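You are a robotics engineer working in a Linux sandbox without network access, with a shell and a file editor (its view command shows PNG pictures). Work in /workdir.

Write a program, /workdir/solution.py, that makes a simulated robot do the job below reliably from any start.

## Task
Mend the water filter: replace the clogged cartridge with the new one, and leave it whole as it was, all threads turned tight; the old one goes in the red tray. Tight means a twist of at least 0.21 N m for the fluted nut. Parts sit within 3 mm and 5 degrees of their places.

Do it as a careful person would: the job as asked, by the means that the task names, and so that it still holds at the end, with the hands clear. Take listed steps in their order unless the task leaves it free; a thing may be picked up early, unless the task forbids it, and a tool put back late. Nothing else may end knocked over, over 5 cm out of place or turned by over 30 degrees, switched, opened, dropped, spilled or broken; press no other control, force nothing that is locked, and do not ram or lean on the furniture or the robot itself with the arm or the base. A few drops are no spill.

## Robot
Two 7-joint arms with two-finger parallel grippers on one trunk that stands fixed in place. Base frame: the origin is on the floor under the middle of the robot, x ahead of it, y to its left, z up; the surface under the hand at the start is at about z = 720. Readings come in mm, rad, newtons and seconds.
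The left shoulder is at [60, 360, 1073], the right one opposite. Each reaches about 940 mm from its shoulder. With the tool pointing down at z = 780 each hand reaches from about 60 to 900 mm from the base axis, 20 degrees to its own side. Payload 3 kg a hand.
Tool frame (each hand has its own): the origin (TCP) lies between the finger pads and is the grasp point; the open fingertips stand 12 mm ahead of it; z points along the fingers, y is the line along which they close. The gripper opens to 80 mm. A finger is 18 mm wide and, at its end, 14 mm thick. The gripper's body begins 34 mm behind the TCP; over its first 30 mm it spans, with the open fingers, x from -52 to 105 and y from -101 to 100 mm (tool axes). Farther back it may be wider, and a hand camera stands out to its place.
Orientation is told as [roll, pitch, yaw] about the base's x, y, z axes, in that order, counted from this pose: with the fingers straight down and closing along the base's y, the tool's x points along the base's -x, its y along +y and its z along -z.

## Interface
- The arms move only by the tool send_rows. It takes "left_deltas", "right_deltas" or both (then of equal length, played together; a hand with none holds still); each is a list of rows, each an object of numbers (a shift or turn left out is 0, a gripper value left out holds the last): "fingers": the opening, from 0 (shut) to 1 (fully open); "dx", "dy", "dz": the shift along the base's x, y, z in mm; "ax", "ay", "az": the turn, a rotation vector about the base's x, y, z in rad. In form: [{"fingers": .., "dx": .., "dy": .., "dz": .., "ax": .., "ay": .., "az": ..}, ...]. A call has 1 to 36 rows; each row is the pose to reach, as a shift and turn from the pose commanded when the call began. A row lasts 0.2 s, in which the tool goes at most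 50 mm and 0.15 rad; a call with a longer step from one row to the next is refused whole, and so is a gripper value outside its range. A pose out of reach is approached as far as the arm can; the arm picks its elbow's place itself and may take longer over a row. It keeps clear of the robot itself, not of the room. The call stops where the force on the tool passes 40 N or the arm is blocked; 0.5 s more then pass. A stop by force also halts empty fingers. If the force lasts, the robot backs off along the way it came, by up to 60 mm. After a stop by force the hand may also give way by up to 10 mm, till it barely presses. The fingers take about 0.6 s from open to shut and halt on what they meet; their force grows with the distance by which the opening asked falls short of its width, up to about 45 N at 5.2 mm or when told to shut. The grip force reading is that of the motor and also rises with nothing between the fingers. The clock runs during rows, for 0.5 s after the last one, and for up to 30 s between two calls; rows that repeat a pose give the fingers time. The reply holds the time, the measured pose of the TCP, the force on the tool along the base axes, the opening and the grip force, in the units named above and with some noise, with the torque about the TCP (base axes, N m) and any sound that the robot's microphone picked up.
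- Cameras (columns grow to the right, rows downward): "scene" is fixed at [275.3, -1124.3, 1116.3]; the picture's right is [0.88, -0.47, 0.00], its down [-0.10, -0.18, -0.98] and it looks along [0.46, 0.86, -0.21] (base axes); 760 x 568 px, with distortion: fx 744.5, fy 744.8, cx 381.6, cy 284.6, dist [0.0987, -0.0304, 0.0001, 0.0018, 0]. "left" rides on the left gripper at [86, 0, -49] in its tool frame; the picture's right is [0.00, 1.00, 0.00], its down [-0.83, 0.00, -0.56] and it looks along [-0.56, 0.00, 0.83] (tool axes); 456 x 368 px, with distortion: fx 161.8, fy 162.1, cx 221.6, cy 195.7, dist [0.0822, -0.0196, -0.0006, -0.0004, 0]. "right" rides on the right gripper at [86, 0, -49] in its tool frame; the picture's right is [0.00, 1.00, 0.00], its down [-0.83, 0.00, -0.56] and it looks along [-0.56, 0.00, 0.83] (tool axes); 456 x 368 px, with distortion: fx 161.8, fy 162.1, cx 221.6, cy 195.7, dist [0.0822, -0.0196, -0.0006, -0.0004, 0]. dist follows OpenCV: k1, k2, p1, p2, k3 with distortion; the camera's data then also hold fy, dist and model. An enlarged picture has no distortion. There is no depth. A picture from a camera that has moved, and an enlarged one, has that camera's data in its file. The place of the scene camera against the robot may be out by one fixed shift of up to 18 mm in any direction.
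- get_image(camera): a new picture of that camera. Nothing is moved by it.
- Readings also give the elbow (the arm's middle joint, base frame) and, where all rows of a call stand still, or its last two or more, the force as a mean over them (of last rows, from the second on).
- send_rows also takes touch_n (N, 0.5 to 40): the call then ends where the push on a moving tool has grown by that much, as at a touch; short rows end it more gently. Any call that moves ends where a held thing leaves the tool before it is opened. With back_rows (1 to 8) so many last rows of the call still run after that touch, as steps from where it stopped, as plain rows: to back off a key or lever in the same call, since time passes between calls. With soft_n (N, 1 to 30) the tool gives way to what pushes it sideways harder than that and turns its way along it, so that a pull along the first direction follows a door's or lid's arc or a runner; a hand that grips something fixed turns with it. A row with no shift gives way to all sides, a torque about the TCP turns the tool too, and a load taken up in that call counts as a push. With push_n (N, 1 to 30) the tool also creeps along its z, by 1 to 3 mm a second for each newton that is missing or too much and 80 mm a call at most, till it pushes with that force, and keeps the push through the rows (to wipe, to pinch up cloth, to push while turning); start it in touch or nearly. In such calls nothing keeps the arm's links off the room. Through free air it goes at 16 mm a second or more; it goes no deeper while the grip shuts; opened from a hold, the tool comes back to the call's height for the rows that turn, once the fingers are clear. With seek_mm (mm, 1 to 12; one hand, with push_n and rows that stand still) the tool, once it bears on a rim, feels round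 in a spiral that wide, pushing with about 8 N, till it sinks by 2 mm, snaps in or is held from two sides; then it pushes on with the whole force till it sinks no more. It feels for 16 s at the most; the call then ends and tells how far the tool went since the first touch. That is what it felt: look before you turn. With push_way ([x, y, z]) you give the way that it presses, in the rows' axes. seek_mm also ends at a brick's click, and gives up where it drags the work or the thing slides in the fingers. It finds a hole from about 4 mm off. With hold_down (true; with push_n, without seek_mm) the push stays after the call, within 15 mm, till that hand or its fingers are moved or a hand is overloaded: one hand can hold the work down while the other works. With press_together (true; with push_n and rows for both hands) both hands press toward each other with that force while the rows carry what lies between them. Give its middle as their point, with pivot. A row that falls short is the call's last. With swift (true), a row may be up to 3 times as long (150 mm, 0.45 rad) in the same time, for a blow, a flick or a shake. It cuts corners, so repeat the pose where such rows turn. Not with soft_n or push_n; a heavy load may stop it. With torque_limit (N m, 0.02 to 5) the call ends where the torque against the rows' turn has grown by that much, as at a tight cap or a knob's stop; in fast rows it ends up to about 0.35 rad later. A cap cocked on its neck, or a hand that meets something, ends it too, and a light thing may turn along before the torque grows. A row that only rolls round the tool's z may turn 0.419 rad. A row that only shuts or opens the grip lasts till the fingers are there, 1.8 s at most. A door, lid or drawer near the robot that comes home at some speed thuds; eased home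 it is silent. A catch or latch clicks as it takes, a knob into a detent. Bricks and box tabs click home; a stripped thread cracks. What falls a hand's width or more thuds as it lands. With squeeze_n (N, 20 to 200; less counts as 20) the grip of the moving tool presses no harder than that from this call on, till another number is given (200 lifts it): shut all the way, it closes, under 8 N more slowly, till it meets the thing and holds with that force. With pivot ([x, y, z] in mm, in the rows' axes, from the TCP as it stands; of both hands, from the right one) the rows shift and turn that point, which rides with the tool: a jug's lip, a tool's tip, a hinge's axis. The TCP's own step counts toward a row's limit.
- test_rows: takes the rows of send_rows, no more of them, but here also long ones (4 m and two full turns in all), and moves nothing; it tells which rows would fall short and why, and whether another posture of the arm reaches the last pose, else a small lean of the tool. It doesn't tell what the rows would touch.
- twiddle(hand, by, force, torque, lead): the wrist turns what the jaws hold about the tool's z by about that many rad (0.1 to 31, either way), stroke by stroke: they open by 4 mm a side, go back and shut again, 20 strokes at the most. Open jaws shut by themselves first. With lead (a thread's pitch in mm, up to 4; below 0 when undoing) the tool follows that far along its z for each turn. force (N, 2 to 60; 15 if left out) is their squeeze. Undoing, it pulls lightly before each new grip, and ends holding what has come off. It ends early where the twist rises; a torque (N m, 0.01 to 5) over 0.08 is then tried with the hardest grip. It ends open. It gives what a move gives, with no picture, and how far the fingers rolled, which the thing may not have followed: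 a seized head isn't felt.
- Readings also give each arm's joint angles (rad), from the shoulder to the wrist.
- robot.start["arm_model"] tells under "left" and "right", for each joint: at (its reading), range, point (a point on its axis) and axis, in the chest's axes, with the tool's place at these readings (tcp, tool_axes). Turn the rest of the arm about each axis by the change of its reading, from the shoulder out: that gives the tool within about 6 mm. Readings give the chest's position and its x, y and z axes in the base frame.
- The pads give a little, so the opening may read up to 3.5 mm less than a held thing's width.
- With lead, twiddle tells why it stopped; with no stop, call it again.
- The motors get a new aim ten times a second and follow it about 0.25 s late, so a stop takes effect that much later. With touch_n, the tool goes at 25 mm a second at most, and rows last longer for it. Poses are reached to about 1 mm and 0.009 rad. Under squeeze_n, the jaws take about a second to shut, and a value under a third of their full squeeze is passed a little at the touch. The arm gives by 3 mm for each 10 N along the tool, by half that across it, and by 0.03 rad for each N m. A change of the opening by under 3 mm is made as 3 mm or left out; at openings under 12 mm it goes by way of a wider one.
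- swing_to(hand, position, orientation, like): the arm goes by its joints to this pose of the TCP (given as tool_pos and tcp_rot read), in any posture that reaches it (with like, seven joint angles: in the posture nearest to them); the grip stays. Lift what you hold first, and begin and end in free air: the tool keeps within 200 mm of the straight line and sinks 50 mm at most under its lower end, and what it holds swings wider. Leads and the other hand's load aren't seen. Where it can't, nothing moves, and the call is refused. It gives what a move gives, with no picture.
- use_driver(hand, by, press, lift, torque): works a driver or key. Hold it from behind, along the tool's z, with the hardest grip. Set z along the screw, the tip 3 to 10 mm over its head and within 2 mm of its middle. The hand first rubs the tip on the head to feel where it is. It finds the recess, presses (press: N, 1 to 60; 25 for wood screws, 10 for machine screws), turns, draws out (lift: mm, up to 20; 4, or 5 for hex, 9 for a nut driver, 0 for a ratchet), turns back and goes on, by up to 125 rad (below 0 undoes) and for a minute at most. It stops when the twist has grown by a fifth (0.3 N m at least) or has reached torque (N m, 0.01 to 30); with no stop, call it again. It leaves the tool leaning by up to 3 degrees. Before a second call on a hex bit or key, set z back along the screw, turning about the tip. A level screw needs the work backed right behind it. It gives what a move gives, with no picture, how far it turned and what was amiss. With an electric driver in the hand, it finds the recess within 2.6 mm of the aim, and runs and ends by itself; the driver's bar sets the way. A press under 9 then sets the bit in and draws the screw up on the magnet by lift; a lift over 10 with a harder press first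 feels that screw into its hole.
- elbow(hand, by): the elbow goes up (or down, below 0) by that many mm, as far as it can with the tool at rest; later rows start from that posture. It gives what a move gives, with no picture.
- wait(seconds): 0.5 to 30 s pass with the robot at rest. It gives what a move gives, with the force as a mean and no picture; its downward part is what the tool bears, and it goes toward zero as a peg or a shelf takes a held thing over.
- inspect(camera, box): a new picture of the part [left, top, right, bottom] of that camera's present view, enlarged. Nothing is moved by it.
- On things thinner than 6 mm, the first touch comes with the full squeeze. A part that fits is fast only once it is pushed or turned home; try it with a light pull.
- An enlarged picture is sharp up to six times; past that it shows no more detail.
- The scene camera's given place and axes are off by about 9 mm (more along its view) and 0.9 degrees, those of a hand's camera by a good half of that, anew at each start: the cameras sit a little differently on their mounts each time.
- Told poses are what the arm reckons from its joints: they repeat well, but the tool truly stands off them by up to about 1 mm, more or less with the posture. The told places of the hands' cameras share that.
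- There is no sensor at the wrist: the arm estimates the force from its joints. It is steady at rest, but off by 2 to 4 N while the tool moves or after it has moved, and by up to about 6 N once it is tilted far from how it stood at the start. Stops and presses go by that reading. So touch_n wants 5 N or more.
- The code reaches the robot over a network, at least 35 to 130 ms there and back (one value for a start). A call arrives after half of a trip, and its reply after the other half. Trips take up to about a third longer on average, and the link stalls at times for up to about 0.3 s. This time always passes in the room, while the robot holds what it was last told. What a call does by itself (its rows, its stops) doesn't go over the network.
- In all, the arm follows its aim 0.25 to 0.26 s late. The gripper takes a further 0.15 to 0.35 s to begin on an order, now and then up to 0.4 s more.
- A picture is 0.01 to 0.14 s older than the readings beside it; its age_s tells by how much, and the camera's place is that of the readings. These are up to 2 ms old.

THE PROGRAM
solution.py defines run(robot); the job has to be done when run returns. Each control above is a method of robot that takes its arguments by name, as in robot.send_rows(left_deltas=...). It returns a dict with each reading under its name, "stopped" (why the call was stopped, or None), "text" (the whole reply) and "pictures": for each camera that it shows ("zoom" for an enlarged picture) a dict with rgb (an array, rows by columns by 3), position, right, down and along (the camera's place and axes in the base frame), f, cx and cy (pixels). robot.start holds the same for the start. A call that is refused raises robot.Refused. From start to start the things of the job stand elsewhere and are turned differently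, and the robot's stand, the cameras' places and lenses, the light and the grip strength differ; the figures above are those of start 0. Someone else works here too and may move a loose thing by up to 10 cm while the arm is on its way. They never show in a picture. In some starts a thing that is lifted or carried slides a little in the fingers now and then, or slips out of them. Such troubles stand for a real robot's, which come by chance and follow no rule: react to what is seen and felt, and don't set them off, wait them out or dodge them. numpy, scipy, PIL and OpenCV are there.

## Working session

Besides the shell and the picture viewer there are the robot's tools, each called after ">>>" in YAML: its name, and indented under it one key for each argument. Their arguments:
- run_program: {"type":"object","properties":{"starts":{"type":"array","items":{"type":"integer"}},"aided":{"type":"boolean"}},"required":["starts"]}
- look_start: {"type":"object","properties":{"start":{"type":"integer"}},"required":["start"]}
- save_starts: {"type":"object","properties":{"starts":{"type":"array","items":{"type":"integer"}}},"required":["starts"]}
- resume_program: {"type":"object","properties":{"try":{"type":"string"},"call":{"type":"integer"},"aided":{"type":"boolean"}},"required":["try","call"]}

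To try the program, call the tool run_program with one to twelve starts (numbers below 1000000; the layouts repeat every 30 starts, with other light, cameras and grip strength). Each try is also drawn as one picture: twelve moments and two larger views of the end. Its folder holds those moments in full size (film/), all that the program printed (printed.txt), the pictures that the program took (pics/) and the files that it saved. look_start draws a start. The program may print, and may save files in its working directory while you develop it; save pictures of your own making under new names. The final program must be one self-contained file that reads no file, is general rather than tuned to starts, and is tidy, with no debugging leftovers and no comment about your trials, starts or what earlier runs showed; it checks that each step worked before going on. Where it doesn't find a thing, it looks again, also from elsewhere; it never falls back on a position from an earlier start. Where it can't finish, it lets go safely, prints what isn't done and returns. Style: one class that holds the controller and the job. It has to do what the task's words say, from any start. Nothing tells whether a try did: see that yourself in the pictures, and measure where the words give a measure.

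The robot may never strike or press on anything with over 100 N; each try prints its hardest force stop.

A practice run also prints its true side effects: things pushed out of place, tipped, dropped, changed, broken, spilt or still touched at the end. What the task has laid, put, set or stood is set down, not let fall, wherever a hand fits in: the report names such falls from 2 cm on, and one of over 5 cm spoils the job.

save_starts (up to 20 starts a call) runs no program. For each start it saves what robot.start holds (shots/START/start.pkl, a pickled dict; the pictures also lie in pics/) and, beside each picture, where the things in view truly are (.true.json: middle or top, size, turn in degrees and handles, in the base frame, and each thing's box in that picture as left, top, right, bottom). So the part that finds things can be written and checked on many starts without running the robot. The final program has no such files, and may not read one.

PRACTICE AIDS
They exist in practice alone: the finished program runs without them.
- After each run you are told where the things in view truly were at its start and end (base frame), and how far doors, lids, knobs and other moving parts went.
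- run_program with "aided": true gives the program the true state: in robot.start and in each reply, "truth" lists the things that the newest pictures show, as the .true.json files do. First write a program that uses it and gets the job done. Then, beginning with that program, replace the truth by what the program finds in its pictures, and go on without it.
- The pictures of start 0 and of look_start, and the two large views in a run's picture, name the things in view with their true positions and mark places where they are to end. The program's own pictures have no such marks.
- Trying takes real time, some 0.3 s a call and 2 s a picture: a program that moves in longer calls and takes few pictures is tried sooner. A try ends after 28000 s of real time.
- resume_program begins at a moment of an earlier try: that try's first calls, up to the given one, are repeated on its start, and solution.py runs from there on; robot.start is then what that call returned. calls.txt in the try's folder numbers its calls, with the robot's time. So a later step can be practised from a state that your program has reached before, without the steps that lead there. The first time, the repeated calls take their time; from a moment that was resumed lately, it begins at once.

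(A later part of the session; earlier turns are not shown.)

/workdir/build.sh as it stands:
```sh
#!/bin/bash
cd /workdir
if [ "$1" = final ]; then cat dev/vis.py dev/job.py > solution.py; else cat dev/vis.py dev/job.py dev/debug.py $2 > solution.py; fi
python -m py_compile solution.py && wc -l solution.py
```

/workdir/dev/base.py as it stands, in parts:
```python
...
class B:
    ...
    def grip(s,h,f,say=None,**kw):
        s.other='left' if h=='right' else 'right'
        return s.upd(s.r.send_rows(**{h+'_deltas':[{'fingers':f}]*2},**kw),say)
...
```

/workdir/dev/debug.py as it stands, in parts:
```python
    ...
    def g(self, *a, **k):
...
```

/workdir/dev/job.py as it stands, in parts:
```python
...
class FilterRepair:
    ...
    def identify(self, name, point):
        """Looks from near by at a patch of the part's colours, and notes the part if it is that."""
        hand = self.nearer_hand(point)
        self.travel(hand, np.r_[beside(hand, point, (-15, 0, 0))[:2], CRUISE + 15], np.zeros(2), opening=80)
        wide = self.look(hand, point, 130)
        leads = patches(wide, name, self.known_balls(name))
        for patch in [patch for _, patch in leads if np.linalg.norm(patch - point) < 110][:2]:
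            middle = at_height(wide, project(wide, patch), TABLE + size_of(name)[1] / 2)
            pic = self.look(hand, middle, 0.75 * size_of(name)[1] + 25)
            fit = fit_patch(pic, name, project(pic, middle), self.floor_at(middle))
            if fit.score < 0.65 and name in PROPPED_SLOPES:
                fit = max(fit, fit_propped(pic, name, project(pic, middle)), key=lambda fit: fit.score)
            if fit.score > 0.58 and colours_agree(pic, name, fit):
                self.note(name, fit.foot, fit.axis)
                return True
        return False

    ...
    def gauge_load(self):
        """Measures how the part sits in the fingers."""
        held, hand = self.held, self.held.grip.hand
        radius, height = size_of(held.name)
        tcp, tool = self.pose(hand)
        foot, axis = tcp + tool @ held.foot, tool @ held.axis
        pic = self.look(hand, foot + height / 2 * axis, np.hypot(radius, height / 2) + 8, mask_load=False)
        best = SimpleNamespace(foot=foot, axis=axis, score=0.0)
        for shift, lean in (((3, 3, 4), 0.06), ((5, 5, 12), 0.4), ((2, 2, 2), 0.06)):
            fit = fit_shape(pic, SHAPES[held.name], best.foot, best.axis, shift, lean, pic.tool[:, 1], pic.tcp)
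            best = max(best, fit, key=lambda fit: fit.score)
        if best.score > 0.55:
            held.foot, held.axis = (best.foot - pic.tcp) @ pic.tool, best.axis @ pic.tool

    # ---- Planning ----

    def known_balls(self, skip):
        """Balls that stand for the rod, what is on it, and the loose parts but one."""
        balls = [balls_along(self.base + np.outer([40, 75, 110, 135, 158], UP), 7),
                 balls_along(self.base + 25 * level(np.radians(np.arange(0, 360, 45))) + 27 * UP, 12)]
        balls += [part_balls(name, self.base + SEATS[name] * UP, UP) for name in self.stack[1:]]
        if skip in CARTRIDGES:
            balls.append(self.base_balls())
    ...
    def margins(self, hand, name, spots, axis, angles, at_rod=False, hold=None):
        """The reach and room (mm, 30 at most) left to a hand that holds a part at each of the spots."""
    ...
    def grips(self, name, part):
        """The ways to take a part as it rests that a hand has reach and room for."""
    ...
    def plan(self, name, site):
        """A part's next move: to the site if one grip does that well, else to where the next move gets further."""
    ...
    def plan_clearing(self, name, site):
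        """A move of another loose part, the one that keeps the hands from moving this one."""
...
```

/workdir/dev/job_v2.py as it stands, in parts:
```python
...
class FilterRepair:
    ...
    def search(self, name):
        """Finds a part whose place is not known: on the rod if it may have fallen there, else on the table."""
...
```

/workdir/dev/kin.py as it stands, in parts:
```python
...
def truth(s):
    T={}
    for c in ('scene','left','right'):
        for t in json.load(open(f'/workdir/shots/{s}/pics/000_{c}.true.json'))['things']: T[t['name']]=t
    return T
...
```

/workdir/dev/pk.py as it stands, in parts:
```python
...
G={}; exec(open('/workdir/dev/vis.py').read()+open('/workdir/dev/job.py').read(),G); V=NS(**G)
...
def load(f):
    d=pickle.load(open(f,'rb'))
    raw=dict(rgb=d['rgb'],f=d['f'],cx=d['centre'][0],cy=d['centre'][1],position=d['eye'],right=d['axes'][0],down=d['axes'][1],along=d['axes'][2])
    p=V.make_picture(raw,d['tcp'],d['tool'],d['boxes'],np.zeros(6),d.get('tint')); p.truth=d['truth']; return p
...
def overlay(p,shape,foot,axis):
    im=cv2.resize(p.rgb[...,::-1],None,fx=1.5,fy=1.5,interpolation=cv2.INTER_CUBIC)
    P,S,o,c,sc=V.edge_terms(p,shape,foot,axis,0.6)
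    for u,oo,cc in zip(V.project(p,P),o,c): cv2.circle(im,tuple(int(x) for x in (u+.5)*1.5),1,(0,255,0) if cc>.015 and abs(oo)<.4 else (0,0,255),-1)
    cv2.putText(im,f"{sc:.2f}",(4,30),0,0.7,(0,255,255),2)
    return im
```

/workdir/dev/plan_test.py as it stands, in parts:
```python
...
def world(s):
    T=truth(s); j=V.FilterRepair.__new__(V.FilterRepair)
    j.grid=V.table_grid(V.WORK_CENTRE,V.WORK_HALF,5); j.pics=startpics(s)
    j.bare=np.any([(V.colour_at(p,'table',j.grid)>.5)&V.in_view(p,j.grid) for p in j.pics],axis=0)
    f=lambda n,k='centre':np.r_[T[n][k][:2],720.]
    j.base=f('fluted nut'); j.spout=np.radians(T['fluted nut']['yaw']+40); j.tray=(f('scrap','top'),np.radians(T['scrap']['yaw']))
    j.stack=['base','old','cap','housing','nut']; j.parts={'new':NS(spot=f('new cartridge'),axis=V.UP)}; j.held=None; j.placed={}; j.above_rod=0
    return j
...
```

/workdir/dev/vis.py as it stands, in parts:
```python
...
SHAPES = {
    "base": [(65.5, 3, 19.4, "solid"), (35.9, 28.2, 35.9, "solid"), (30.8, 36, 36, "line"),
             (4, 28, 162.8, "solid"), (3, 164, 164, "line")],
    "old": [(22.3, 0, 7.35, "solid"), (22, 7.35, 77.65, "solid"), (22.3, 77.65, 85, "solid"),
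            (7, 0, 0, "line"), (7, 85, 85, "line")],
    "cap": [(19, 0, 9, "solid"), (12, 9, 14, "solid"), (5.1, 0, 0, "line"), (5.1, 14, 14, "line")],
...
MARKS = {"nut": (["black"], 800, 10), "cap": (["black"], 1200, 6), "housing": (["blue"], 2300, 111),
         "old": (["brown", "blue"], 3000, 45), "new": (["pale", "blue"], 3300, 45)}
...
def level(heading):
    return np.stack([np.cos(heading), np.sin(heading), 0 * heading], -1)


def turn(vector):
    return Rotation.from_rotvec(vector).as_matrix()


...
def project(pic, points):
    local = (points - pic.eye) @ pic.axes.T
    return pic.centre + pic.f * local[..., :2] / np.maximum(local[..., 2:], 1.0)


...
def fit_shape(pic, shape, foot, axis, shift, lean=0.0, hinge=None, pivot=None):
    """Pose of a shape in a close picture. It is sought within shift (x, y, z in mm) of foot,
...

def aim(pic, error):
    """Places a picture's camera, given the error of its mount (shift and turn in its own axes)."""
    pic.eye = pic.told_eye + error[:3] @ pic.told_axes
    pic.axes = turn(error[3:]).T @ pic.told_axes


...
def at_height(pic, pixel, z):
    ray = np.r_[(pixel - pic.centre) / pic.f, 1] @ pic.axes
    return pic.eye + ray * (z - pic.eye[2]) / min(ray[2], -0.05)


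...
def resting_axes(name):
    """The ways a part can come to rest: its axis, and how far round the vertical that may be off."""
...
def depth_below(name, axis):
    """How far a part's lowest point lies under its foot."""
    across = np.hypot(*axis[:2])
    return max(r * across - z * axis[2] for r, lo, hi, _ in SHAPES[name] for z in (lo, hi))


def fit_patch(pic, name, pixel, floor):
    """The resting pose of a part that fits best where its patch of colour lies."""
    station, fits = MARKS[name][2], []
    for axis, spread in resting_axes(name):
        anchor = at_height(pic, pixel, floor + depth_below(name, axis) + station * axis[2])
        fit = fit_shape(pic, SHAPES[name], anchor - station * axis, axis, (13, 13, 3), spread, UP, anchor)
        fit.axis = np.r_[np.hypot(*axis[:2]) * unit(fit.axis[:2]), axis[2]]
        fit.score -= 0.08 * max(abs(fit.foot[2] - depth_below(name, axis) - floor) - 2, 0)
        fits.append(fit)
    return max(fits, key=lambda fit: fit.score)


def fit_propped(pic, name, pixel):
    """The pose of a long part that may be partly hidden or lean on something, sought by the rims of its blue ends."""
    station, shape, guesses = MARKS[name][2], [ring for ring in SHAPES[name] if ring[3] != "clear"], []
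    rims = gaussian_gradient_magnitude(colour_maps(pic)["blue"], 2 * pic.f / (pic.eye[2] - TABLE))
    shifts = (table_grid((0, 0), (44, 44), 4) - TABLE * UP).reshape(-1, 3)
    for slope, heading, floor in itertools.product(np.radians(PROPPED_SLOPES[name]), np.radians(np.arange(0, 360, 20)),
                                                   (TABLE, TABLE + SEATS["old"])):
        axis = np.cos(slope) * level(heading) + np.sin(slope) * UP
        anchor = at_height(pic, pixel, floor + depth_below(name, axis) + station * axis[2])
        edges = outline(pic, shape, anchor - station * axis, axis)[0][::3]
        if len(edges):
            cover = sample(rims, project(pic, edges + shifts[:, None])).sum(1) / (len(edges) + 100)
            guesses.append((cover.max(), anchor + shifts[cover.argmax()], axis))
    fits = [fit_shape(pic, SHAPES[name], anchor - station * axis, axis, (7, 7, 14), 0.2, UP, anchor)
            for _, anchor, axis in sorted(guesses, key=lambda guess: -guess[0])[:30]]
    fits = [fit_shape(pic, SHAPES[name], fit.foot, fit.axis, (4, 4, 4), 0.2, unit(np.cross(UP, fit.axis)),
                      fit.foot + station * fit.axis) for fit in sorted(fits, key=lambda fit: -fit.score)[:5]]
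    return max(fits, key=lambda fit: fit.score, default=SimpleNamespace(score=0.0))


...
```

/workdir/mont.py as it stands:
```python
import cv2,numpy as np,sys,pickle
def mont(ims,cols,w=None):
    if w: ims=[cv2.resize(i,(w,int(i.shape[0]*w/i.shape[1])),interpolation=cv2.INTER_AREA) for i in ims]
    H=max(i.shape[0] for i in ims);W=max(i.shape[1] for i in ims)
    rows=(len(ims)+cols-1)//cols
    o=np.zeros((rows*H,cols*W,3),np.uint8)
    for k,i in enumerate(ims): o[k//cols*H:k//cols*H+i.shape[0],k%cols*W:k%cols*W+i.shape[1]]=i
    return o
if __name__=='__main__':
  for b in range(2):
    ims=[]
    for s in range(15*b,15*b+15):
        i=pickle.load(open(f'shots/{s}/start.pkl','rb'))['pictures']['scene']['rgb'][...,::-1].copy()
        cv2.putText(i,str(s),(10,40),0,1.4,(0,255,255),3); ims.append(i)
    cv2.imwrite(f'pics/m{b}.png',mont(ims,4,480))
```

View /tmp/a.png

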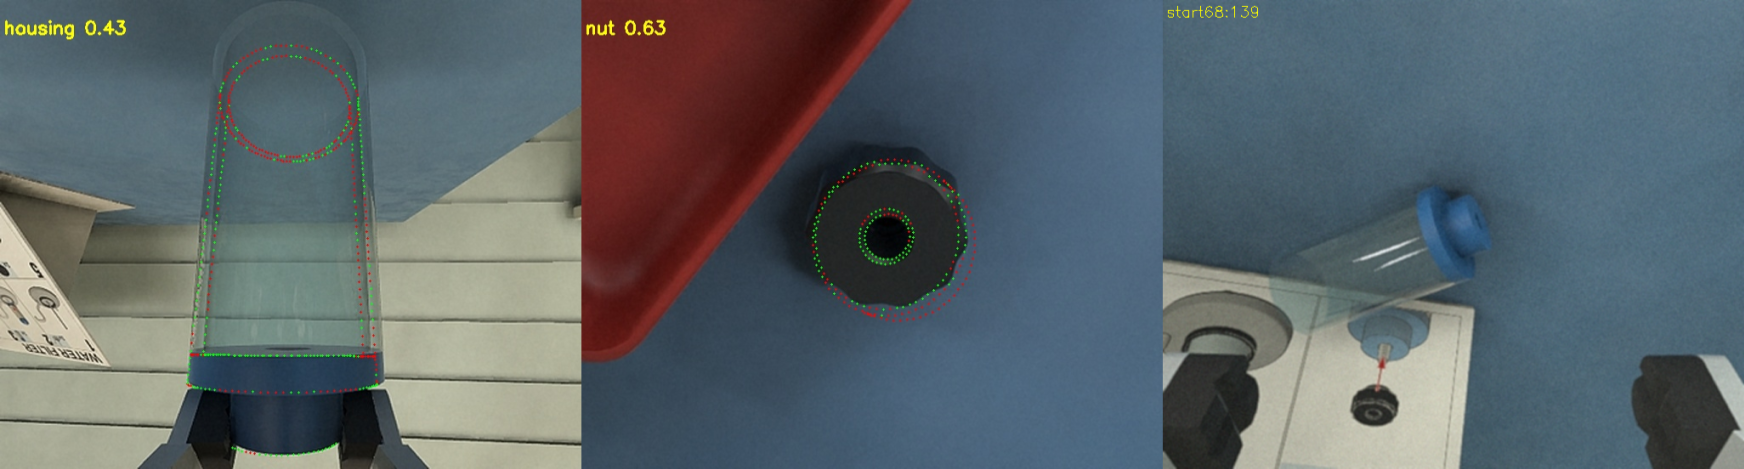

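```bash
cd /workdir/dev && cat > g1.py <<'E'
from pk import *
p=load('/workdir/runs/022_start55/p232.pkl'); f=np.array([824.1,307.7,764.8]); H=V.SHAPES['housing']; hinge=p.tool[:,1]
print(p.tcp,p.truth['clear filter housing'])
ims=[]
for a in np.arange(-.36,.37,.12):
    R=V.turn(a*hinge); fit=V.fit_shape(p,H,p.tcp+R@(f-p.tcp),R@V.UP,(3,3,4),.06,hinge,p.tcp)
    print(round(a,2),fit.foot,fit.foot+62*fit.axis,np.degrees(np.arccos(fit.axis[2])).round(1),round(fit.score,2))
E
python g1.py
cat > g2.py <<'E'
from pk import *
import re,os
from multiprocessing import Pool
C=[]
for lg in sorted(glob.glob('/workdir/runs/0[12]*/log.txt')):
    d=os.path.dirname(lg); L=open(lg).read().split('\n')
    for i,l in enumerate(L):
        m0=re.search(r'identify \((nut|cap),',l)
        if m0:
            best=None
            for k in L[i+1:i+40]:
                m=re.search(r'fit p(\d+) (nut|cap) foot \[(.*?)\] .* score ([\d.]+)',k)
                if m and (best is None or float(m[4])>best[0]): best=(float(m[4]),m[1],np.array(m[3].split(),float))
                if not m and 'truth' not in k and 'posture' not in k: break
            if best and best[0]>.6 and os.path.exists(f'{d}/p{best[1]}.pkl'): C.append((d,best[1],m0[1],best[2]))
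def one(c):
    d,n,name,f=c; p=load(f'{d}/p{n}.pkl'); t=p.truth.get({'nut':'fluted nut','cap':'sealing cap'}[name])
    if not t or np.linalg.norm(np.array(t[0])-f)>30: return None
    px=V.project(p,np.array(t[0])); st=V.MARKS[name][2]; sc={}
    for axis,spread in V.resting_axes(name):
        a=V.at_height(p,px,720+V.depth_below(name,axis)+st*axis[2])
        fit=V.fit_shape(p,V.SHAPES[name],a-st*axis,axis,(13,13,3),spread,V.UP,a)
        s=fit.score-0.08*max(abs(fit.foot[2]-V.depth_below(name,axis)-720)-2,0); k=int(round(np.degrees(np.arccos(axis[2])))); sc[k]=round(max(sc.get(k,0),s),2)
    return os.path.basename(d),n,name,t[1],t[0][2],{k:float(v) for k,v in sorted(sc.items())}
with Pool(2) as P:
    for r in sorted([r for r in P.map(one,C) if r],key=lambda r:r[2:4]): print(*r)
E
python g2.py
```

```text
[819.9 305.8 888.5] ([835.0, 305.0, 827.0], 11, 64.0)
-0.36 [859.7 302.8 772.4] [842.3 304.  831.8] 16.4 0.4
-0.24 [846.7 304.3 766.5] [834.5 305.2 827.3] 11.4 0.8
-0.12 [846.6 304.3 766.5] [834.5 305.2 827.2] 11.3 0.8
0.0 [831.9 306.5 768.9] [829.2 306.2 830.8] 2.5 0.32
0.12 [809.4 309.8 762.8] [818.3 308.2 824.2] 8.3 0.29
0.24 [803.3 307.2 764.8] [815.3 305.9 825.7] 11.3 0.23
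0.36 [785.7 310.1 772.2] [806.6 307.8 830.5] 19.8 0.26
013_start13 142 cap 0 727.0 {0: 0.91, 90: 0.46, 180: 0.58}
015_start12 390 cap 0 727.0 {0: 0.93, 90: 0.4, 180: 0.54}
015_start20 137 cap 0 727.0 {0: 0.92, 90: 0.44, 180: 0.61}
015_start24 252 cap 0 727.0 {0: 0.93, 90: 0.41, 180: 0.61}
015_start25 157 cap 0 727.0 {0: 0.89, 90: 0.38, 180: 0.54}
015_start3 140 cap 0 727.0 {0: 0.89, 90: 0.46, 180: 0.56}
016_start10 130 cap 0 727.0 {0: 0.93, 90: 0.39, 180: 0.57}
016_start3 137 cap 0 727.0 {0: 0.92, 90: 0.39, 180: 0.58}
018_start45 241 cap 0 727.0 {0: 0.89, 90: 0.47, 180: 0.58}
019_start23 173 cap 0 727.0 {0: 0.94, 90: 0.47, 180: 0.64}
019_start63 173 cap 0 727.0 {0: 0.93, 90: 0.44, 180: 0.67}
022_start69 166 cap 0 727.0 {0: 0.95, 90: 0.47, 180: 0.56}
022_start69 288 cap 0 727.0 {0: 0.93, 90: 0.45, 180: 0.67}
022_start70 132 cap 0 727.0 {0: 0.9, 90: 0.4, 180: 0.55}
022_start70 177 cap 0 727.0 {0: 0.88, 90: 0.45, 180: 0.54}
022_start70 222 cap 0 727.0 {0: 0.91, 90: 0.4, 180: 0.57}
022_start70 324 cap 0 727.0 {0: 0.92, 90: 0.52, 180: 0.61}
022_start72 274 cap 0 727.0 {0: 0.92, 90: 0.47, 180: 0.52}
014_start10 136 cap 180 727.0 {0: 0.36, 90: 0.47, 180: 0.94}
014_start16 141 cap 180 727.0 {0: 0.31, 90: 0.41, 180: 0.92}
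016_start31 287 cap 180 727.0 {0: 0.41, 90: 0.43, 180: 0.94}
014_start14 312 nut 0 728.0 {0: 0.79, 45: 0.65, 90: 0.39, 180: 0.23}
014_start15 089 nut 0 728.0 {0: 0.8, 45: 0.65, 90: 0.36, 180: 0.31}
014_start15 224 nut 0 728.0 {0: 0.75, 45: 0.65, 90: 0.37, 180: 0.32}
014_start16 210 nut 0 728.0 {0: 0.8, 45: 0.75, 90: 0.43, 180: 0.31}
016_start23 167 nut 0 728.0 {0: 0.77, 45: 0.69, 90: 0.45, 180: 0.39}
018_start52 089 nut 0 728.0 {0: 0.79, 45: 0.69, 90: 0.52, 180: 0.39}
018_start52 126 nut 0 728.0 {0: 0.76, 45: 0.68, 90: 0.52, 180: 0.45}
019_start53 090 nut 0 728.0 {0: 0.84, 45: 0.71, 90: 0.46, 180: 0.36}
019_start53 128 nut 0 728.0 {0: 0.84, 45: 0.73, 90: 0.49, 180: 0.32}
019_start63 087 nut 0 728.0 {0: 0.86, 45: 0.71, 90: 0.38, 180: 0.28}
022_start69 397 nut 0 728.0 {0: 0.77, 45: 0.74, 90: 0.44, 180: 0.37}
016_start23 089 nut 90 734.0 {0: 0.38, 45: 0.52, 90: 0.64, 180: 0.33}
016_start39 086 nut 90 734.0 {0: 0.35, 45: 0.42, 90: 0.85, 180: 0.36}
014_start8 087 nut 180 728.0 {0: 0.58, 45: 0.53, 90: 0.5, 180: 0.76}
015_start21 090 nut 180 728.0 {0: 0.62, 45: 0.58, 90: 0.59, 180: 0.79}
016_start31 090 nut 180 728.0 {0: 0.65, 45: 0.61, 90: 0.54, 180: 0.72}
016_start39 195 nut 180 728.0 {0: 0.55, 45: 0.52, 90: 0.48, 180: 0.74}
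016_start8 084 nut 180 728.0 {0: 0.63, 45: 0.53, 90: 0.47, 180: 0.79}
018_start45 086 nut 180 728.0 {0: 0.54, 45: 0.5, 90: 0.45, 180: 0.71}
022_start69 086 nut 180 728.0 {0: 0.6, 45: 0.63, 90: 0.52, 180: 0.79}
```

```bash
cd /workdir/dev && python - <<'E'
s=open('vis.py').read()
s=s.replace('''        fit.score -= 0.08 * max(abs(fit.foot[2] - depth_below(name, axis) - floor) - 2, 0)
''','''        off_floor, on_edge = abs(fit.foot[2] - depth_below(name, axis) - floor), 0.1 < axis[2] < 0.9
        fit.score -= 0.08 * max(off_floor - 2, 0) + 0.1 * on_edge
''')
s=s.replace('''def aim(pic, error):''','''def fit_load(pic, shape, foot, axis):
    """Pose of a held part, which may have slid between the fingers or swung about the line through them."""
    hinge = pic.tool[:, 1]
    swings = [turn(angle * hinge) for angle in np.linspace(-0.36, 0.36, 7)]
    fits = [fit_shape(pic, shape, pic.tcp + swing @ (foot - pic.tcp), swing @ axis, (4, 4, 12), 0.06, hinge, pic.tcp)
            for swing in swings]
    best = max(fits, key=lambda fit: fit.score)
    return max(best, fit_shape(pic, shape, best.foot, best.axis, (2, 2, 2), 0.06, hinge, pic.tcp),
               key=lambda fit: fit.score)


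def aim(pic, error):''')
open('vis.py','w').write(s)
s=open('job.py').read()
old=s[s.index("        best = SimpleNamespace(foot=foot, axis=axis, score=0.0)"):s.index("    # ---- Planning ----")]
s=s.replace(old,'''        fit = fit_load(pic, SHAPES[held.name], foot, axis)
        if fit.score > 0.55:
            held.foot, held.axis = (fit.foot - pic.tcp) @ pic.tool, fit.axis @ pic.tool

''')
open('job.py','w').write(s)
E
cat > g3.py <<'E'
from pk import *
import re,os
from multiprocessing import Pool
N={"nut": "fluted nut", "cap": "sealing cap", "old": "clogged cartridge", "new": "new cartridge","housing":"clear filter housing"}
C=[]
for lg in sorted(glob.glob('/workdir/runs/0[12][23589]*/log.txt')):
    L=open(lg).read().split('\n'); d=os.path.dirname(lg)
    for i,l in enumerate(L):
        m0=re.search(r'gauge_load.*name=(nut|cap|old|new|housing)',l)
        if m0:
            j=i-1
            while 'fit p' in L[j-1] and L[j-1].split()[3]==L[j].split()[3]: j-=1
            m=re.search(r'fit p(\d+) \w+ foot \[(.*?)\] d \[(.*?)\] lean ([\d.]+) score ([\d.]+)',L[j])
            if m and os.path.exists(f'{d}/p{m[1]}.pkl'):
                f,dd=(np.array(m[k].split(),float) for k in (2,3))
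                if float(m[4])<12: C.append((d,m[1],f-dd,m0[1]))
def one(c):
    d,n,f,name=c
    try: p=load(f'{d}/p{n}.pkl')
    except Exception as e: return None
    fit=NS(foot=f,axis=V.UP,score=0)
    for shift,l in (((3,3,4),.06),((5,5,12),.4),((2,2,2),.06)):
        new=V.fit_shape(p,V.SHAPES[name],fit.foot,fit.axis,shift,l,p.tool[:,1],p.tcp)
        if new.score>fit.score: fit=new
    t0=time.time(); g=V.fit_load(p,V.SHAPES[name],f,V.UP); t0=time.time()-t0
    L=lambda x:np.degrees(np.arccos(min(1,x.axis[2])))
    t=p.truth.get(N[name])
    return os.path.basename(d),n,name,np.array([L(fit),fit.score,L(g),g.score,np.linalg.norm(fit.foot-g.foot),t0]),t[1] if t else None
with Pool(2) as P: R=[r for r in P.map(one,C) if r]
np.set_printoptions(precision=2)
for r in R:
    if r[3][3]<0.6 or abs(r[3][0]-r[3][2])>.7 or r[3][4]>.4: print(*r)
A=np.array([r[3] for r in R]); print(len(R),np.median(A,0),A.min(0))
E
python g3.py
```

```text
018_start50 234 housing [0.92 0.77 0.64 0.7  3.38 1.23] 1
022_start66 340 housing [ 7.72  0.47 13.06  0.85  2.14  1.38] 13
022_start70 277 new [0.27 0.93 0.6  0.94 0.5  1.09] 0
022_start72 441 nut [0.39 0.93 0.16 0.94 0.45 1.25] 0
440 [0.35 0.94 0.38 0.94 0.03 1.11] [0.01 0.47 0.01 0.65 0.   0.63]
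```

```bash
cd /workdir/dev && grep "#234\]" ../runs/018_start50/log.txt | cut -c1-140; cat > g4.py <<'E'
from pk import *
import re
p=load('/workdir/runs/018_start50/p234.pkl'); l=[l for l in open('/workdir/runs/018_start50/log.txt') if 'fit p234' in l][0]
m=re.search(r'foot \[(.*?)\] d \[(.*?)\]',l); f=np.array(m[1].split(),float)-np.array(m[2].split(),float); H=V.SHAPES['housing']; hinge=p.tool[:,1]
print(p.truth['clear filter housing'],f); ims=[]
for sh,le in(((3,3,4),.06),((4,4,12),.06),((5,5,12),.4),((2,2,2),.06)):
    fit=V.fit_shape(p,H,f,V.UP,sh,le,hinge,p.tcp); print(sh,fit.foot,fit.foot+62*fit.axis,round(fit.score,2)); ims.append(overlay(p,H,fit.foot,fit.axis))
cv2.imwrite('/tmp/a.png',np.hstack(ims[1:3]))
E
python g4.py
```

```text
[587s #234]    truth clear filter housing [706.0, 229.0, 827.0] 1 66.0
[587s #234]    fit p234 housing foot [707.7 228.9 764.9] d [2.84 -4.5 -0.09] lean 0.5 score 0.67
[587s #234] gauge_load () -> None {name=housing grip={hand=left start=[-0.77 0.00] axis=[0.00 0.00 1.00] hold=(124,34) margin=21.84 strain=0
([706.0, 229.0, 827.0], 1, 66.0) [704.9 233.4 765. ]
(3, 3, 4) [708.4 228.8 765. ] [707.9 229.2 827. ] 0.69
(4, 4, 12) [708.5 228.8 765.1] [708.  229.2 827. ] 0.69
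(5, 5, 12) [705.1 229.  764.5] [706.  229.2 826.5] 0.77
(2, 2, 2) [704.3 231.2 764.4] [705.2 231.5 826.4] 0.56
```

View /tmp/a.png

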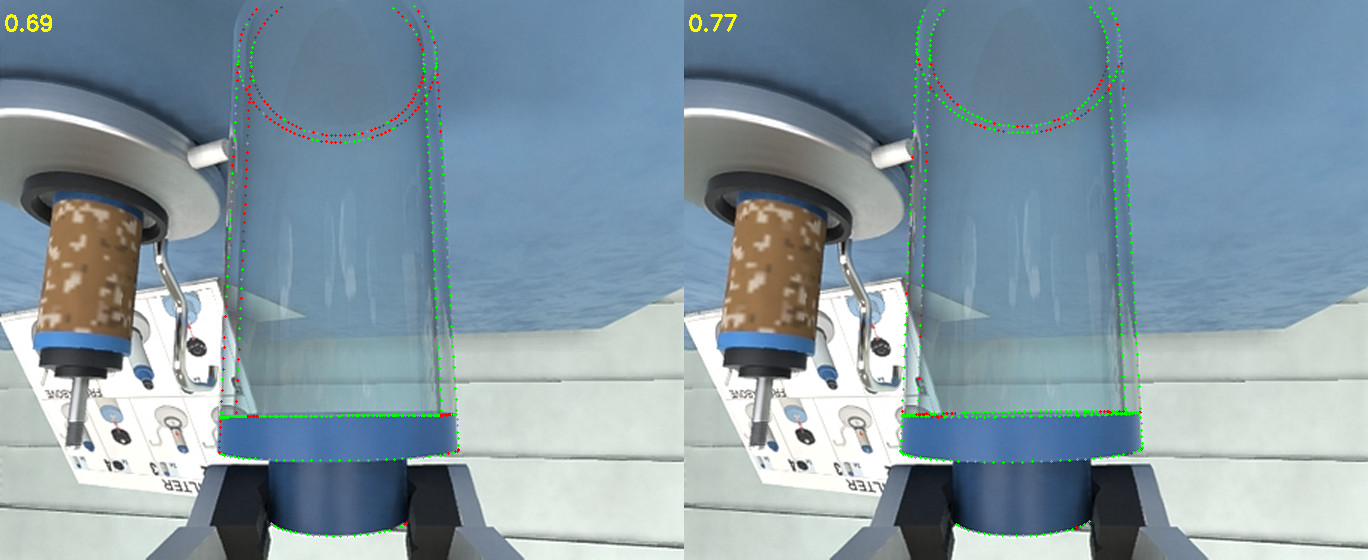

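```bash
cd /workdir/dev && python - <<'E'
s=open('vis.py').read()
s=s.replace("swing @ axis, (4, 4, 12), 0.06","swing @ axis, (6, 6, 12), 0.06").replace("best.axis, (2, 2, 2), 0.06","best.axis, (3, 3, 3), 0.06")
open('vis.py','w').write(s)
E
python g3.py
cat > c69.py <<'E'
from plan_test import *
j=world(9); j.stack=['base','new','cap','housing']; j.tray=(np.array([762.,-210,720]),np.radians(-109))
j.placed={'old':'tray','new':'rod'}
j.parts={'old':NS(spot=np.array([750.,-204,724]),axis=V.UP),'nut':NS(spot=np.array([798.,-115,720]),axis=V.UP)}
m=j.plan('nut','rod'); print(m and (m.site,m.grip.hand,np.degrees(m.grip.start),m.margin))
j=world(8); j.stack=['base','old','cap']; j.parts['housing']=NS(spot=np.array([950.,-300,720]),axis=V.level(np.radians(122)))
for v in([0,5,10,16,28],[0,5,10,16,28,40,52]):
    import pk; pk.G['FALLEN_PITCHES']=v
    print([(g.hand,np.degrees(g.start).round(),g.hold,round(g.margin,1)) for g in j.grips('housing',j.parts['housing'])])
E
python c69.py
```

```text
013_start22 211 new [0.04 0.96 0.89 0.96 0.43 1.49] 0
013_start27 254 nut [0.38 0.94 0.8  0.94 0.57 1.86] 1
015_start21 326 nut [0.47 0.93 0.81 0.93 0.82 1.49] 0
015_start25 247 new [0.26 0.94 1.14 0.94 0.37 1.1 ] 0
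018_start46 429 nut [0.59 0.95 0.16 0.96 0.47 1.48] 0
018_start52 139 nut [0.22 0.95 0.74 0.96 0.49 1.56] 1
019_start53 488 nut [0.62 0.96 0.62 0.96 0.55 1.49] 1
022_start66 340 housing [ 7.72  0.47 13.06  0.85  2.14  1.57] 13
022_start72 441 nut [0.39 0.93 0.15 0.94 0.42 1.55] 0
440 [0.35 0.94 0.38 0.94 0.07 1.41] [0.01 0.47 0.01 0.65 0.   0.76]
None
[]
[]
```

```bash
cd /workdir/dev && python - <<'E'
s=open('vis.py').read()
old=s[s.index("def fit_load("):s.index("def aim(pic, error):")]
s=s.replace(old,'''def fit_load(pic, shape, foot, axis):
    """Pose of a held part. It may have slid or swung between the fingers, if that fits clearly better."""
    hinge = pic.tool[:, 1]
    stayed = fit_shape(pic, shape, foot, axis, (3, 3, 4), 0.06, hinge, pic.tcp)
    swings = [turn(angle * hinge) for angle in np.linspace(-0.36, 0.36, 7)]
    moved = best_fit(fit_shape(pic, shape, pic.tcp + swing @ (foot - pic.tcp), swing @ axis, (6, 6, 12), 0.06,
                               hinge, pic.tcp) for swing in swings)
    moved = best_fit([moved, fit_shape(pic, shape, moved.foot, moved.axis, (3, 3, 3), 0.06, hinge, pic.tcp)])
    return moved if moved.score > stayed.score + 0.04 else stayed


''')
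s=s.replace('''def fit_load(pic''','''def best_fit(fits):
    return max(fits, key=lambda fit: fit.score, default=SimpleNamespace(score=0.0))


def fit_load(pic''')
s=s.replace("    return max(fits, key=lambda fit: fit.score)\n","    return best_fit(fits)\n")
s=s.replace('''fit.foot + station * fit.axis) for fit in sorted(fits, key=lambda fit: -fit.score)[:5]]
    return max(fits, key=lambda fit: fit.score, default=SimpleNamespace(score=0.0))''','''fit.foot + station * fit.axis) for fit in sorted(fits, key=lambda fit: -fit.score)[:5]]
    return best_fit(fits)''')
open('vis.py','w').write(s)
s=open('job.py').read()
s=s.replace("fit = max(fit, fit_propped(pic, name, project(pic, middle)), key=lambda fit: fit.score)","fit = best_fit([fit, fit_propped(pic, name, project(pic, middle))])")
open('job.py','w').write(s)
E
grep -n "best_fit" vis.py job.py; python g3.py
cat > c69.py <<'E'
from plan_test import *
j=world(9); j.stack=['base','new','cap','housing']; j.tray=(np.array([762.,-210,720]),np.radians(-109))
j.placed={'old':'tray','new':'rod'}
j.parts={'old':NS(spot=np.array([750.,-204,724]),axis=V.UP),'nut':NS(spot=np.array([798.,-115,720]),axis=V.UP)}
m=j.plan('nut','rod') or j.plan_clearing('nut','rod'); print(m and (m.name,m.site,m.grip.hand,np.degrees(m.grip.start),m.margin))
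for sp in range(-100,181,10): print(sp,j.margins('right','nut',j.parts['nut'].spot[None],V.UP,(0,np.radians(sp)))[0].round(1),end='; ')
E
python c69.py
```

```text
vis.py:215:def best_fit(fits):
vis.py:224:    moved = best_fit(fit_shape(pic, shape, pic.tcp + swing @ (foot - pic.tcp), swing @ axis, (6, 6, 12), 0.06,
vis.py:226:    moved = best_fit([moved, fit_shape(pic, shape, moved.foot, moved.axis, (3, 3, 3), 0.06, hinge, pic.tcp)])
vis.py:408:    return best_fit(fits)
vis.py:428:    return best_fit(fits)
job.py:520:                fit = best_fit([fit, fit_propped(pic, name, project(pic, middle))])
022_start66 340 housing [ 7.72  0.47 13.06  0.85  2.14  1.63] 13
440 [0.35 0.94 0.35 0.94 0.   1.53] [0.01 0.47 0.01 0.65 0.   0.86]
('old', 'table', 'right', array([ 0., -0.]), np.float64(30.0))
-100 -6.0; -90 -6.7; -80 -8.0; -70 -14.3; -60 -22.3; -50 -22.3; -40 -22.3; -30 -22.3; -20 -8.9; -10 -8.0; 0 -8.0; 10 -6.0; 20 -6.0; 30 -21.0; 40 -22.3; 50 -22.3; 60 -15.2; 70 -2.5; 80 -6.0; 90 -6.7; 100 -8.0; 110 -14.3; 120 -22.3; 130 -22.3; 140 -22.3; 150 -22.3; 160 -8.9; 170 -8.0; 180 -8.0; 
```

```bash
cd /workdir && awk 'length>120{print FILENAME": "FNR": "length}' dev/vis.py dev/job.py; ./build.sh final && cp solution.py dev/solution_023.py && grep -n "open(\|pickle\|truth\|_log\|import " solution.py; grep -n "#" solution.py | cut -c1-150; (cd dev && python plan_test.py | grep -c FAIL)
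```

```text
1509 solution.py
3:import contextlib
4:import itertools
5:from types import SimpleNamespace
7:import cv2
8:import numpy as np
9:from scipy.ndimage import gaussian_filter1d, gaussian_gradient_magnitude
10:from scipy.spatial.transform import Rotation
15:# Each part is a pile of rings about its axis: radius, bottom, top and kind. A "line" is a circle on a face.
35:# The colours that give a part away, the area (mm^2) that they cover, and their place along its axis.
38:# The slopes (degrees) at which a long part is sought when it may lean on something.
481:# What counts as a step gone wrong: a failed check, or a picture that can't be made sense of.
486:# Standing, a part is held with the fingertips `tips` over its foot, where it is `width` wide. Lying, it is
487:# carried at `balance` along its axis, or `shifts` from there, and stood up by its `end` (place and width) in a
488:# `swing` of so many degrees at most. The hand's pitches (degrees) are those for the rod, for the table, and for
489:# the end of that swing.
503:# Where both hands look from for an overview: how far ahead, and how far to the left for each.
505:# The hand's offset from the filter (outward, sideways, up), its pitch and its spin (degrees).
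508:# Where a part is passed from hand to hand, and the spin and joint angles of each hand as it faces the other.
512:# Boxes in the tool frame: palm, palm's back, cable box, camera and flange.
515:# Balls along the forearm: distance back from the wrist, offset toward the trunk, and radius.
677:    # ---- Moving ----
809:    # ---- Looking ----
1025:    # ---- Planning ----
1192:    # ---- Handling ----
1396:    # ---- The job ----
0
```

>>> run_program:
  starts: [112,113,114,115,116,117,118,119,120,121,122,123]

```text
start 112: the program ran to its end; ended at 910 s after 305 calls; force stops 0; side effects: none; picture: runs/023_start112/film.png
truly, at the start (base frame, mm): water filter base middle [803.0, 180.0, 802.0], turned -126.0 degrees; new cartridge middle [795.0, -86.0, 762.0], turned 79.0 degrees; sealing cap middle [804.0, 204.0, 840.0], turned -126.0 degrees; clear filter housing middle [804.0, 204.0, 810.0], turned -126.0 degrees; fluted nut middle [804.0, 204.0, 880.0], turned -126.0 degrees; clogged cartridge middle [804.0, 204.0, 790.0], turned -126.0 degrees; scrap top [769.0, -412.0, 724.0], turned -100.0 degrees; red tray middle [769.0, -412.0, 735.0], turned -100.0 degrees
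truly, at the end (base frame, mm): water filter base middle [803.0, 180.0, 802.0], turned -126.0 degrees; new cartridge middle [804.0, 203.0, 790.0], turned 100.0 degrees; sealing cap middle [804.0, 204.0, 840.0], turned -125.0 degrees; clear filter housing middle [805.0, 204.0, 810.0], turned -124.0 degrees; fluted nut middle [804.0, 204.0, 880.0], turned -143.0 degrees; clogged cartridge middle [767.0, -414.0, 766.0], turned -179.0 degrees; scrap top [769.0, -412.0, 724.0], turned -100.0 degrees; red tray middle [769.0, -412.0, 735.0], turned -100.0 degrees

start 113: the program ran to its end; ended at 894 s after 320 calls; force stops 0; side effects: none; picture: runs/023_start113/film.png
truly, at the start (base frame, mm): water filter base middle [724.0, 46.0, 802.0], turned -104.0 degrees; new cartridge middle [739.0, 216.0, 762.0], turned -109.0 degrees; sealing cap middle [716.0, 69.0, 840.0], turned -104.0 degrees; clear filter housing middle [716.0, 69.0, 810.0], turned -104.0 degrees; fluted nut middle [716.0, 69.0, 880.0], turned -104.0 degrees; clogged cartridge middle [716.0, 69.0, 790.0], turned -104.0 degrees; scrap top [839.0, -292.0, 724.0], turned -94.0 degrees; red tray middle [839.0, -292.0, 735.0], turned -94.0 degrees
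truly, at the end (base frame, mm): water filter base middle [724.0, 46.0, 802.0], turned -104.0 degrees; new cartridge middle [717.0, 69.0, 790.0], turned -117.0 degrees; sealing cap middle [716.0, 69.0, 840.0], turned -98.0 degrees; clear filter housing middle [717.0, 69.0, 810.0], turned -100.0 degrees; fluted nut middle [716.0, 69.0, 880.0], turned 49.0 degrees; clogged cartridge middle [838.0, -291.0, 766.0], turned -132.0 degrees; scrap top [839.0, -292.0, 724.0], turned -94.0 degrees

start 114: the program ran to its end; ended at 848 s after 280 calls; force stops 0; side effects: none; picture: runs/023_start114/film.png
truly, at the start (base frame, mm): water filter base middle [760.0, 18.0, 802.0], turned -53.0 degrees; new cartridge middle [875.0, 215.0, 762.0], turned 45.0 degrees; sealing cap middle [738.0, 26.0, 840.0], turned -53.0 degrees; clear filter housing middle [738.0, 26.0, 810.0], turned -53.0 degrees; fluted nut middle [738.0, 26.0, 880.0], turned -53.0 degrees; clogged cartridge middle [738.0, 26.0, 790.0], turned -53.0 degrees; scrap top [789.0, -298.0, 724.0], turned -77.0 degrees
truly, at the end (base frame, mm): water filter base middle [760.0, 18.0, 802.0], turned -53.0 degrees; new cartridge middle [738.0, 26.0, 790.0], turned 29.0 degrees; sealing cap middle [738.0, 26.0, 840.0], turned -50.0 degrees; clear filter housing middle [737.0, 26.0, 810.0], turned -47.0 degrees; fluted nut middle [737.0, 26.0, 880.0], turned 120.0 degrees; clogged cartridge middle [790.0, -298.0, 766.0], turned -78.0 degrees; scrap top [789.0, -298.0, 724.0], turned -77.0 degrees

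start 115: the program ran to its end; ended at 930 s after 303 calls; force stops 0; side effects: none; picture: runs/023_start115/film.png
truly, at the start (base frame, mm): water filter base middle [751.0, -14.0, 802.0], turned -137.0 degrees; new cartridge middle [683.0, 230.0, 762.0], turned 148.0 degrees; sealing cap middle [757.0, 9.0, 840.0], turned -137.0 degrees; clear filter housing middle [757.0, 9.0, 810.0], turned -137.0 degrees; fluted nut middle [757.0, 9.0, 880.0], turned -137.0 degrees; clogged cartridge middle [757.0, 9.0, 790.0], turned -137.0 degrees; scrap top [695.0, -276.0, 724.0], turned -78.0 degrees; red tray middle [695.0, -276.0, 735.0], turned -78.0 degrees
truly, at the end (base frame, mm): water filter base middle [751.0, -14.0, 802.0], turned -137.0 degrees; new cartridge middle [757.0, 9.0, 790.0], turned 130.0 degrees; sealing cap middle [757.0, 10.0, 840.0], turned -118.0 degrees; clear filter housing middle [757.0, 10.0, 810.0], turned -138.0 degrees; fluted nut middle [757.0, 10.0, 880.0], turned -178.0 degrees; clogged cartridge middle [681.0, -279.0, 766.0], turned -157.0 degrees; scrap top [695.0, -276.0, 724.0], turned -78.0 degrees; red tray middle [695.0, -276.0, 735.0], turned -78.0 degrees

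start 116: the program ran to its end; ended at 812 s after 272 calls; force stops 0; side effects: none; picture: runs/023_start116/film.png
truly, at the start (base frame, mm): water filter base middle [738.0, -39.0, 802.0], turned -98.0 degrees; new cartridge middle [812.0, 169.0, 762.0], turned 134.0 degrees; sealing cap middle [728.0, -17.0, 840.0], turned -98.0 degrees; clear filter housing middle [728.0, -17.0, 810.0], turned -98.0 degrees; fluted nut middle [728.0, -17.0, 880.0], turned -98.0 degrees; clogged cartridge middle [728.0, -17.0, 790.0], turned -98.0 degrees; scrap top [857.0, -341.0, 724.0], turned -106.0 degrees
truly, at the end (base frame, mm): water filter base middle [738.0, -39.0, 802.0], turned -98.0 degrees; new cartridge middle [728.0, -17.0, 790.0], turned 119.0 degrees; sealing cap middle [727.0, -18.0, 840.0], turned -97.0 degrees; clear filter housing middle [727.0, -17.0, 810.0], turned -95.0 degrees; fluted nut middle [728.0, -18.0, 880.0], turned -103.0 degrees; clogged cartridge middle [864.0, -362.0, 766.0], turned -124.0 degrees; scrap top [857.0, -341.0, 724.0], turned -106.0 degrees

start 117: the program ran to its end; ended at 816 s after 269 calls; force stops 0; side effects: none; picture: runs/023_start117/film.png
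truly, at the start (base frame, mm): water filter base middle [782.0, 69.0, 802.0], turned -113.0 degrees; new cartridge middle [709.0, 237.0, 762.0], turned 66.0 degrees; sealing cap middle [778.0, 93.0, 840.0], turned -113.0 degrees; clear filter housing middle [778.0, 93.0, 810.0], turned -113.0 degrees; fluted nut middle [778.0, 93.0, 880.0], turned -113.0 degrees; clogged cartridge middle [778.0, 93.0, 790.0], turned -113.0 degrees; scrap top [716.0, -192.0, 724.0], turned -119.0 degrees; red tray middle [716.0, -192.0, 735.0], turned -119.0 degrees
truly, at the end (base frame, mm): water filter base middle [782.0, 69.0, 802.0], turned -113.0 degrees; new cartridge middle [778.0, 93.0, 790.0], turned 55.0 degrees; sealing cap middle [778.0, 92.0, 840.0], turned -116.0 degrees; clear filter housing middle [778.0, 93.0, 810.0], turned -114.0 degrees; fluted nut middle [778.0, 93.0, 880.0], turned -146.0 degrees; clogged cartridge middle [718.0, -193.0, 766.0], turned -134.0 degrees; scrap top [716.0, -192.0, 724.0], turned -119.0 degrees

start 118: the program ran to its end; ended at 880 s after 314 calls; force stops 0; side effects: none; picture: runs/023_start118/film.png
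truly, at the start (base frame, mm): water filter base middle [794.0, 80.0, 802.0], turned -94.0 degrees; new cartridge middle [823.0, 227.0, 762.0], turned -87.0 degrees; sealing cap middle [782.0, 101.0, 840.0], turned -94.0 degrees; clear filter housing middle [782.0, 101.0, 810.0], turned -94.0 degrees; fluted nut middle [782.0, 101.0, 880.0], turned -94.0 degrees; clogged cartridge middle [782.0, 101.0, 790.0], turned -94.0 degrees; scrap top [707.0, -258.0, 724.0], turned -86.0 degrees; red tray middle [707.0, -258.0, 735.0], turned -86.0 degrees
truly, at the end (base frame, mm): water filter base middle [794.0, 80.0, 802.0], turned -94.0 degrees; new cartridge middle [782.0, 101.0, 790.0], turned -96.0 degrees; sealing cap middle [782.0, 100.0, 840.0], turned -87.0 degrees; clear filter housing middle [782.0, 100.0, 810.0], turned -87.0 degrees; fluted nut middle [782.0, 101.0, 880.0], turned -101.0 degrees; clogged cartridge middle [694.0, -262.0, 766.0], turned -113.0 degrees; scrap top [707.0, -258.0, 724.0], turned -86.0 degrees; red tray middle [707.0, -258.0, 735.0], turned -86.0 degrees

start 119: the program ran to its end; ended at 834 s after 286 calls; force stops 0; side effects: none; picture: runs/023_start119/film.png
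truly, at the start (base frame, mm): water filter base middle [677.0, 122.0, 802.0], turned -103.0 degrees; new cartridge middle [733.0, 282.0, 762.0], turned -8.0 degrees; sealing cap middle [668.0, 145.0, 840.0], turned -103.0 degrees; clear filter housing middle [668.0, 145.0, 810.0], turned -103.0 degrees; fluted nut middle [668.0, 145.0, 880.0], turned -103.0 degrees; clogged cartridge middle [668.0, 145.0, 790.0], turned -103.0 degrees; scrap top [802.0, -195.0, 724.0], turned -120.0 degrees; red tray middle [802.0, -195.0, 735.0], turned -120.0 degrees
truly, at the end (base frame, mm): water filter base middle [677.0, 122.0, 802.0], turned -103.0 degrees; new cartridge middle [668.0, 144.0, 790.0], turned -24.0 degrees; sealing cap middle [668.0, 144.0, 840.0], turned -101.0 degrees; clear filter housing middle [669.0, 144.0, 810.0], turned -102.0 degrees; fluted nut middle [668.0, 144.0, 880.0], turned -115.0 degrees; clogged cartridge middle [804.0, -198.0, 766.0], turned -133.0 degrees; scrap top [802.0, -195.0, 724.0], turned -120.0 degrees

start 120: the program ran to its end; ended at 979 s after 354 calls; force stops 0; side effects: none; picture: runs/023_start120/film.png
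truly, at the start (base frame, mm): water filter base middle [756.0, 48.0, 802.0], turned -88.0 degrees; new cartridge middle [869.0, 198.0, 762.0], turned 126.0 degrees; sealing cap middle [742.0, 68.0, 840.0], turned -88.0 degrees; clear filter housing middle [742.0, 68.0, 810.0], turned -88.0 degrees; fluted nut middle [742.0, 68.0, 880.0], turned -88.0 degrees; clogged cartridge middle [742.0, 68.0, 790.0], turned -88.0 degrees; scrap top [787.0, -285.0, 724.0], turned -63.0 degrees
truly, at the end (base frame, mm): water filter base middle [756.0, 48.0, 802.0], turned -88.0 degrees; new cartridge middle [742.0, 67.0, 790.0], turned 114.0 degrees; sealing cap middle [742.0, 67.0, 840.0], turned -90.0 degrees; clear filter housing middle [742.0, 67.0, 810.0], turned 45.0 degrees; fluted nut middle [742.0, 68.0, 880.0], turned -108.0 degrees; clogged cartridge middle [786.0, -287.0, 766.0], turned -114.0 degrees; scrap top [787.0, -285.0, 724.0], turned -63.0 degrees

start 121: the program ran to its end; ended at 912 s after 319 calls; force stops 0; side effects: none; picture: runs/023_start121/film.png
truly, at the start (base frame, mm): water filter base middle [737.0, 3.0, 802.0], turned -61.0 degrees; new cartridge middle [909.0, 130.0, 762.0], turned -104.0 degrees; sealing cap middle [715.0, 14.0, 840.0], turned -61.0 degrees; clear filter housing middle [715.0, 14.0, 810.0], turned -61.0 degrees; fluted nut middle [715.0, 14.0, 880.0], turned -61.0 degrees; clogged cartridge middle [715.0, 14.0, 790.0], turned -61.0 degrees; scrap top [838.0, -334.0, 724.0], turned -63.0 degrees; red tray middle [838.0, -334.0, 735.0], turned -63.0 degrees
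truly, at the end (base frame, mm): water filter base middle [737.0, 3.0, 802.0], turned -61.0 degrees; new cartridge middle [716.0, 14.0, 790.0], turned -120.0 degrees; sealing cap middle [716.0, 14.0, 840.0], turned -59.0 degrees; clear filter housing middle [716.0, 14.0, 810.0], turned -57.0 degrees; fluted nut middle [715.0, 14.0, 880.0], turned 88.0 degrees; clogged cartridge middle [839.0, -336.0, 766.0], turned -89.0 degrees; scrap top [838.0, -334.0, 724.0], turned -63.0 degrees

start 122: the program ran to its end; ended at 819 s after 377 calls; force stops 0; side effects: none; picture: runs/023_start122/film.png
truly, at the start (base frame, mm): water filter base middle [690.0, 226.0, 802.0], turned -147.0 degrees; new cartridge middle [885.0, 172.0, 762.0], turned -115.0 degrees; sealing cap middle [700.0, 248.0, 840.0], turned -147.0 degrees; clear filter housing middle [700.0, 248.0, 810.0], turned -147.0 degrees; fluted nut middle [700.0, 248.0, 880.0], turned -147.0 degrees; clogged cartridge middle [700.0, 248.0, 790.0], turned -147.0 degrees; scrap top [833.0, -207.0, 724.0], turned -117.0 degrees
truly, at the end (base frame, mm): water filter base middle [690.0, 226.0, 802.0], turned -147.0 degrees; new cartridge middle [700.0, 247.0, 790.0], turned -113.0 degrees; sealing cap middle [635.0, 94.0, 727.0], turned -158.0 degrees; clear filter housing middle [706.0, 409.0, 782.0], turned -133.0 degrees; fluted nut middle [570.0, 305.0, 728.0], turned -150.0 degrees; clogged cartridge middle [820.0, -201.0, 766.0], turned 170.0 degrees; scrap top [833.0, -207.0, 724.0], turned -117.0 degrees
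Stopped: no hand can move the sealing cap. Not done: sealing cap to the rod, housing to the rod, fluted nut to the rod.

start 123: the program ran to its end; ended at 981 s after 368 calls; force stops 0; side effects: none; picture: runs/023_start123/film.png
truly, at the start (base frame, mm): water filter base middle [776.0, -49.0, 802.0], turned -55.0 degrees; new cartridge middle [762.0, 216.0, 762.0], turned 99.0 degrees; sealing cap middle [754.0, -40.0, 840.0], turned -55.0 degrees; clear filter housing middle [754.0, -40.0, 810.0], turned -55.0 degrees; fluted nut middle [754.0, -40.0, 880.0], turned -55.0 degrees; clogged cartridge middle [754.0, -40.0, 790.0], turned -55.0 degrees; scrap top [707.0, -292.0, 724.0], turned -61.0 degrees; red tray middle [707.0, -292.0, 735.0], turned -61.0 degrees
truly, at the end (base frame, mm): water filter base middle [776.0, -49.0, 802.0], turned -55.0 degrees; new cartridge middle [754.0, -40.0, 790.0], turned 83.0 degrees; sealing cap middle [754.0, -40.0, 840.0], turned -53.0 degrees; clear filter housing middle [754.0, -40.0, 810.0], turned -48.0 degrees; fluted nut middle [754.0, -40.0, 880.0], turned 120.0 degrees; clogged cartridge middle [705.0, -258.0, 766.0], turned -66.0 degrees; scrap top [707.0, -292.0, 724.0], turned -61.0 degrees; red tray middle [707.0, -292.0, 735.0], turned -61.0 degrees
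```

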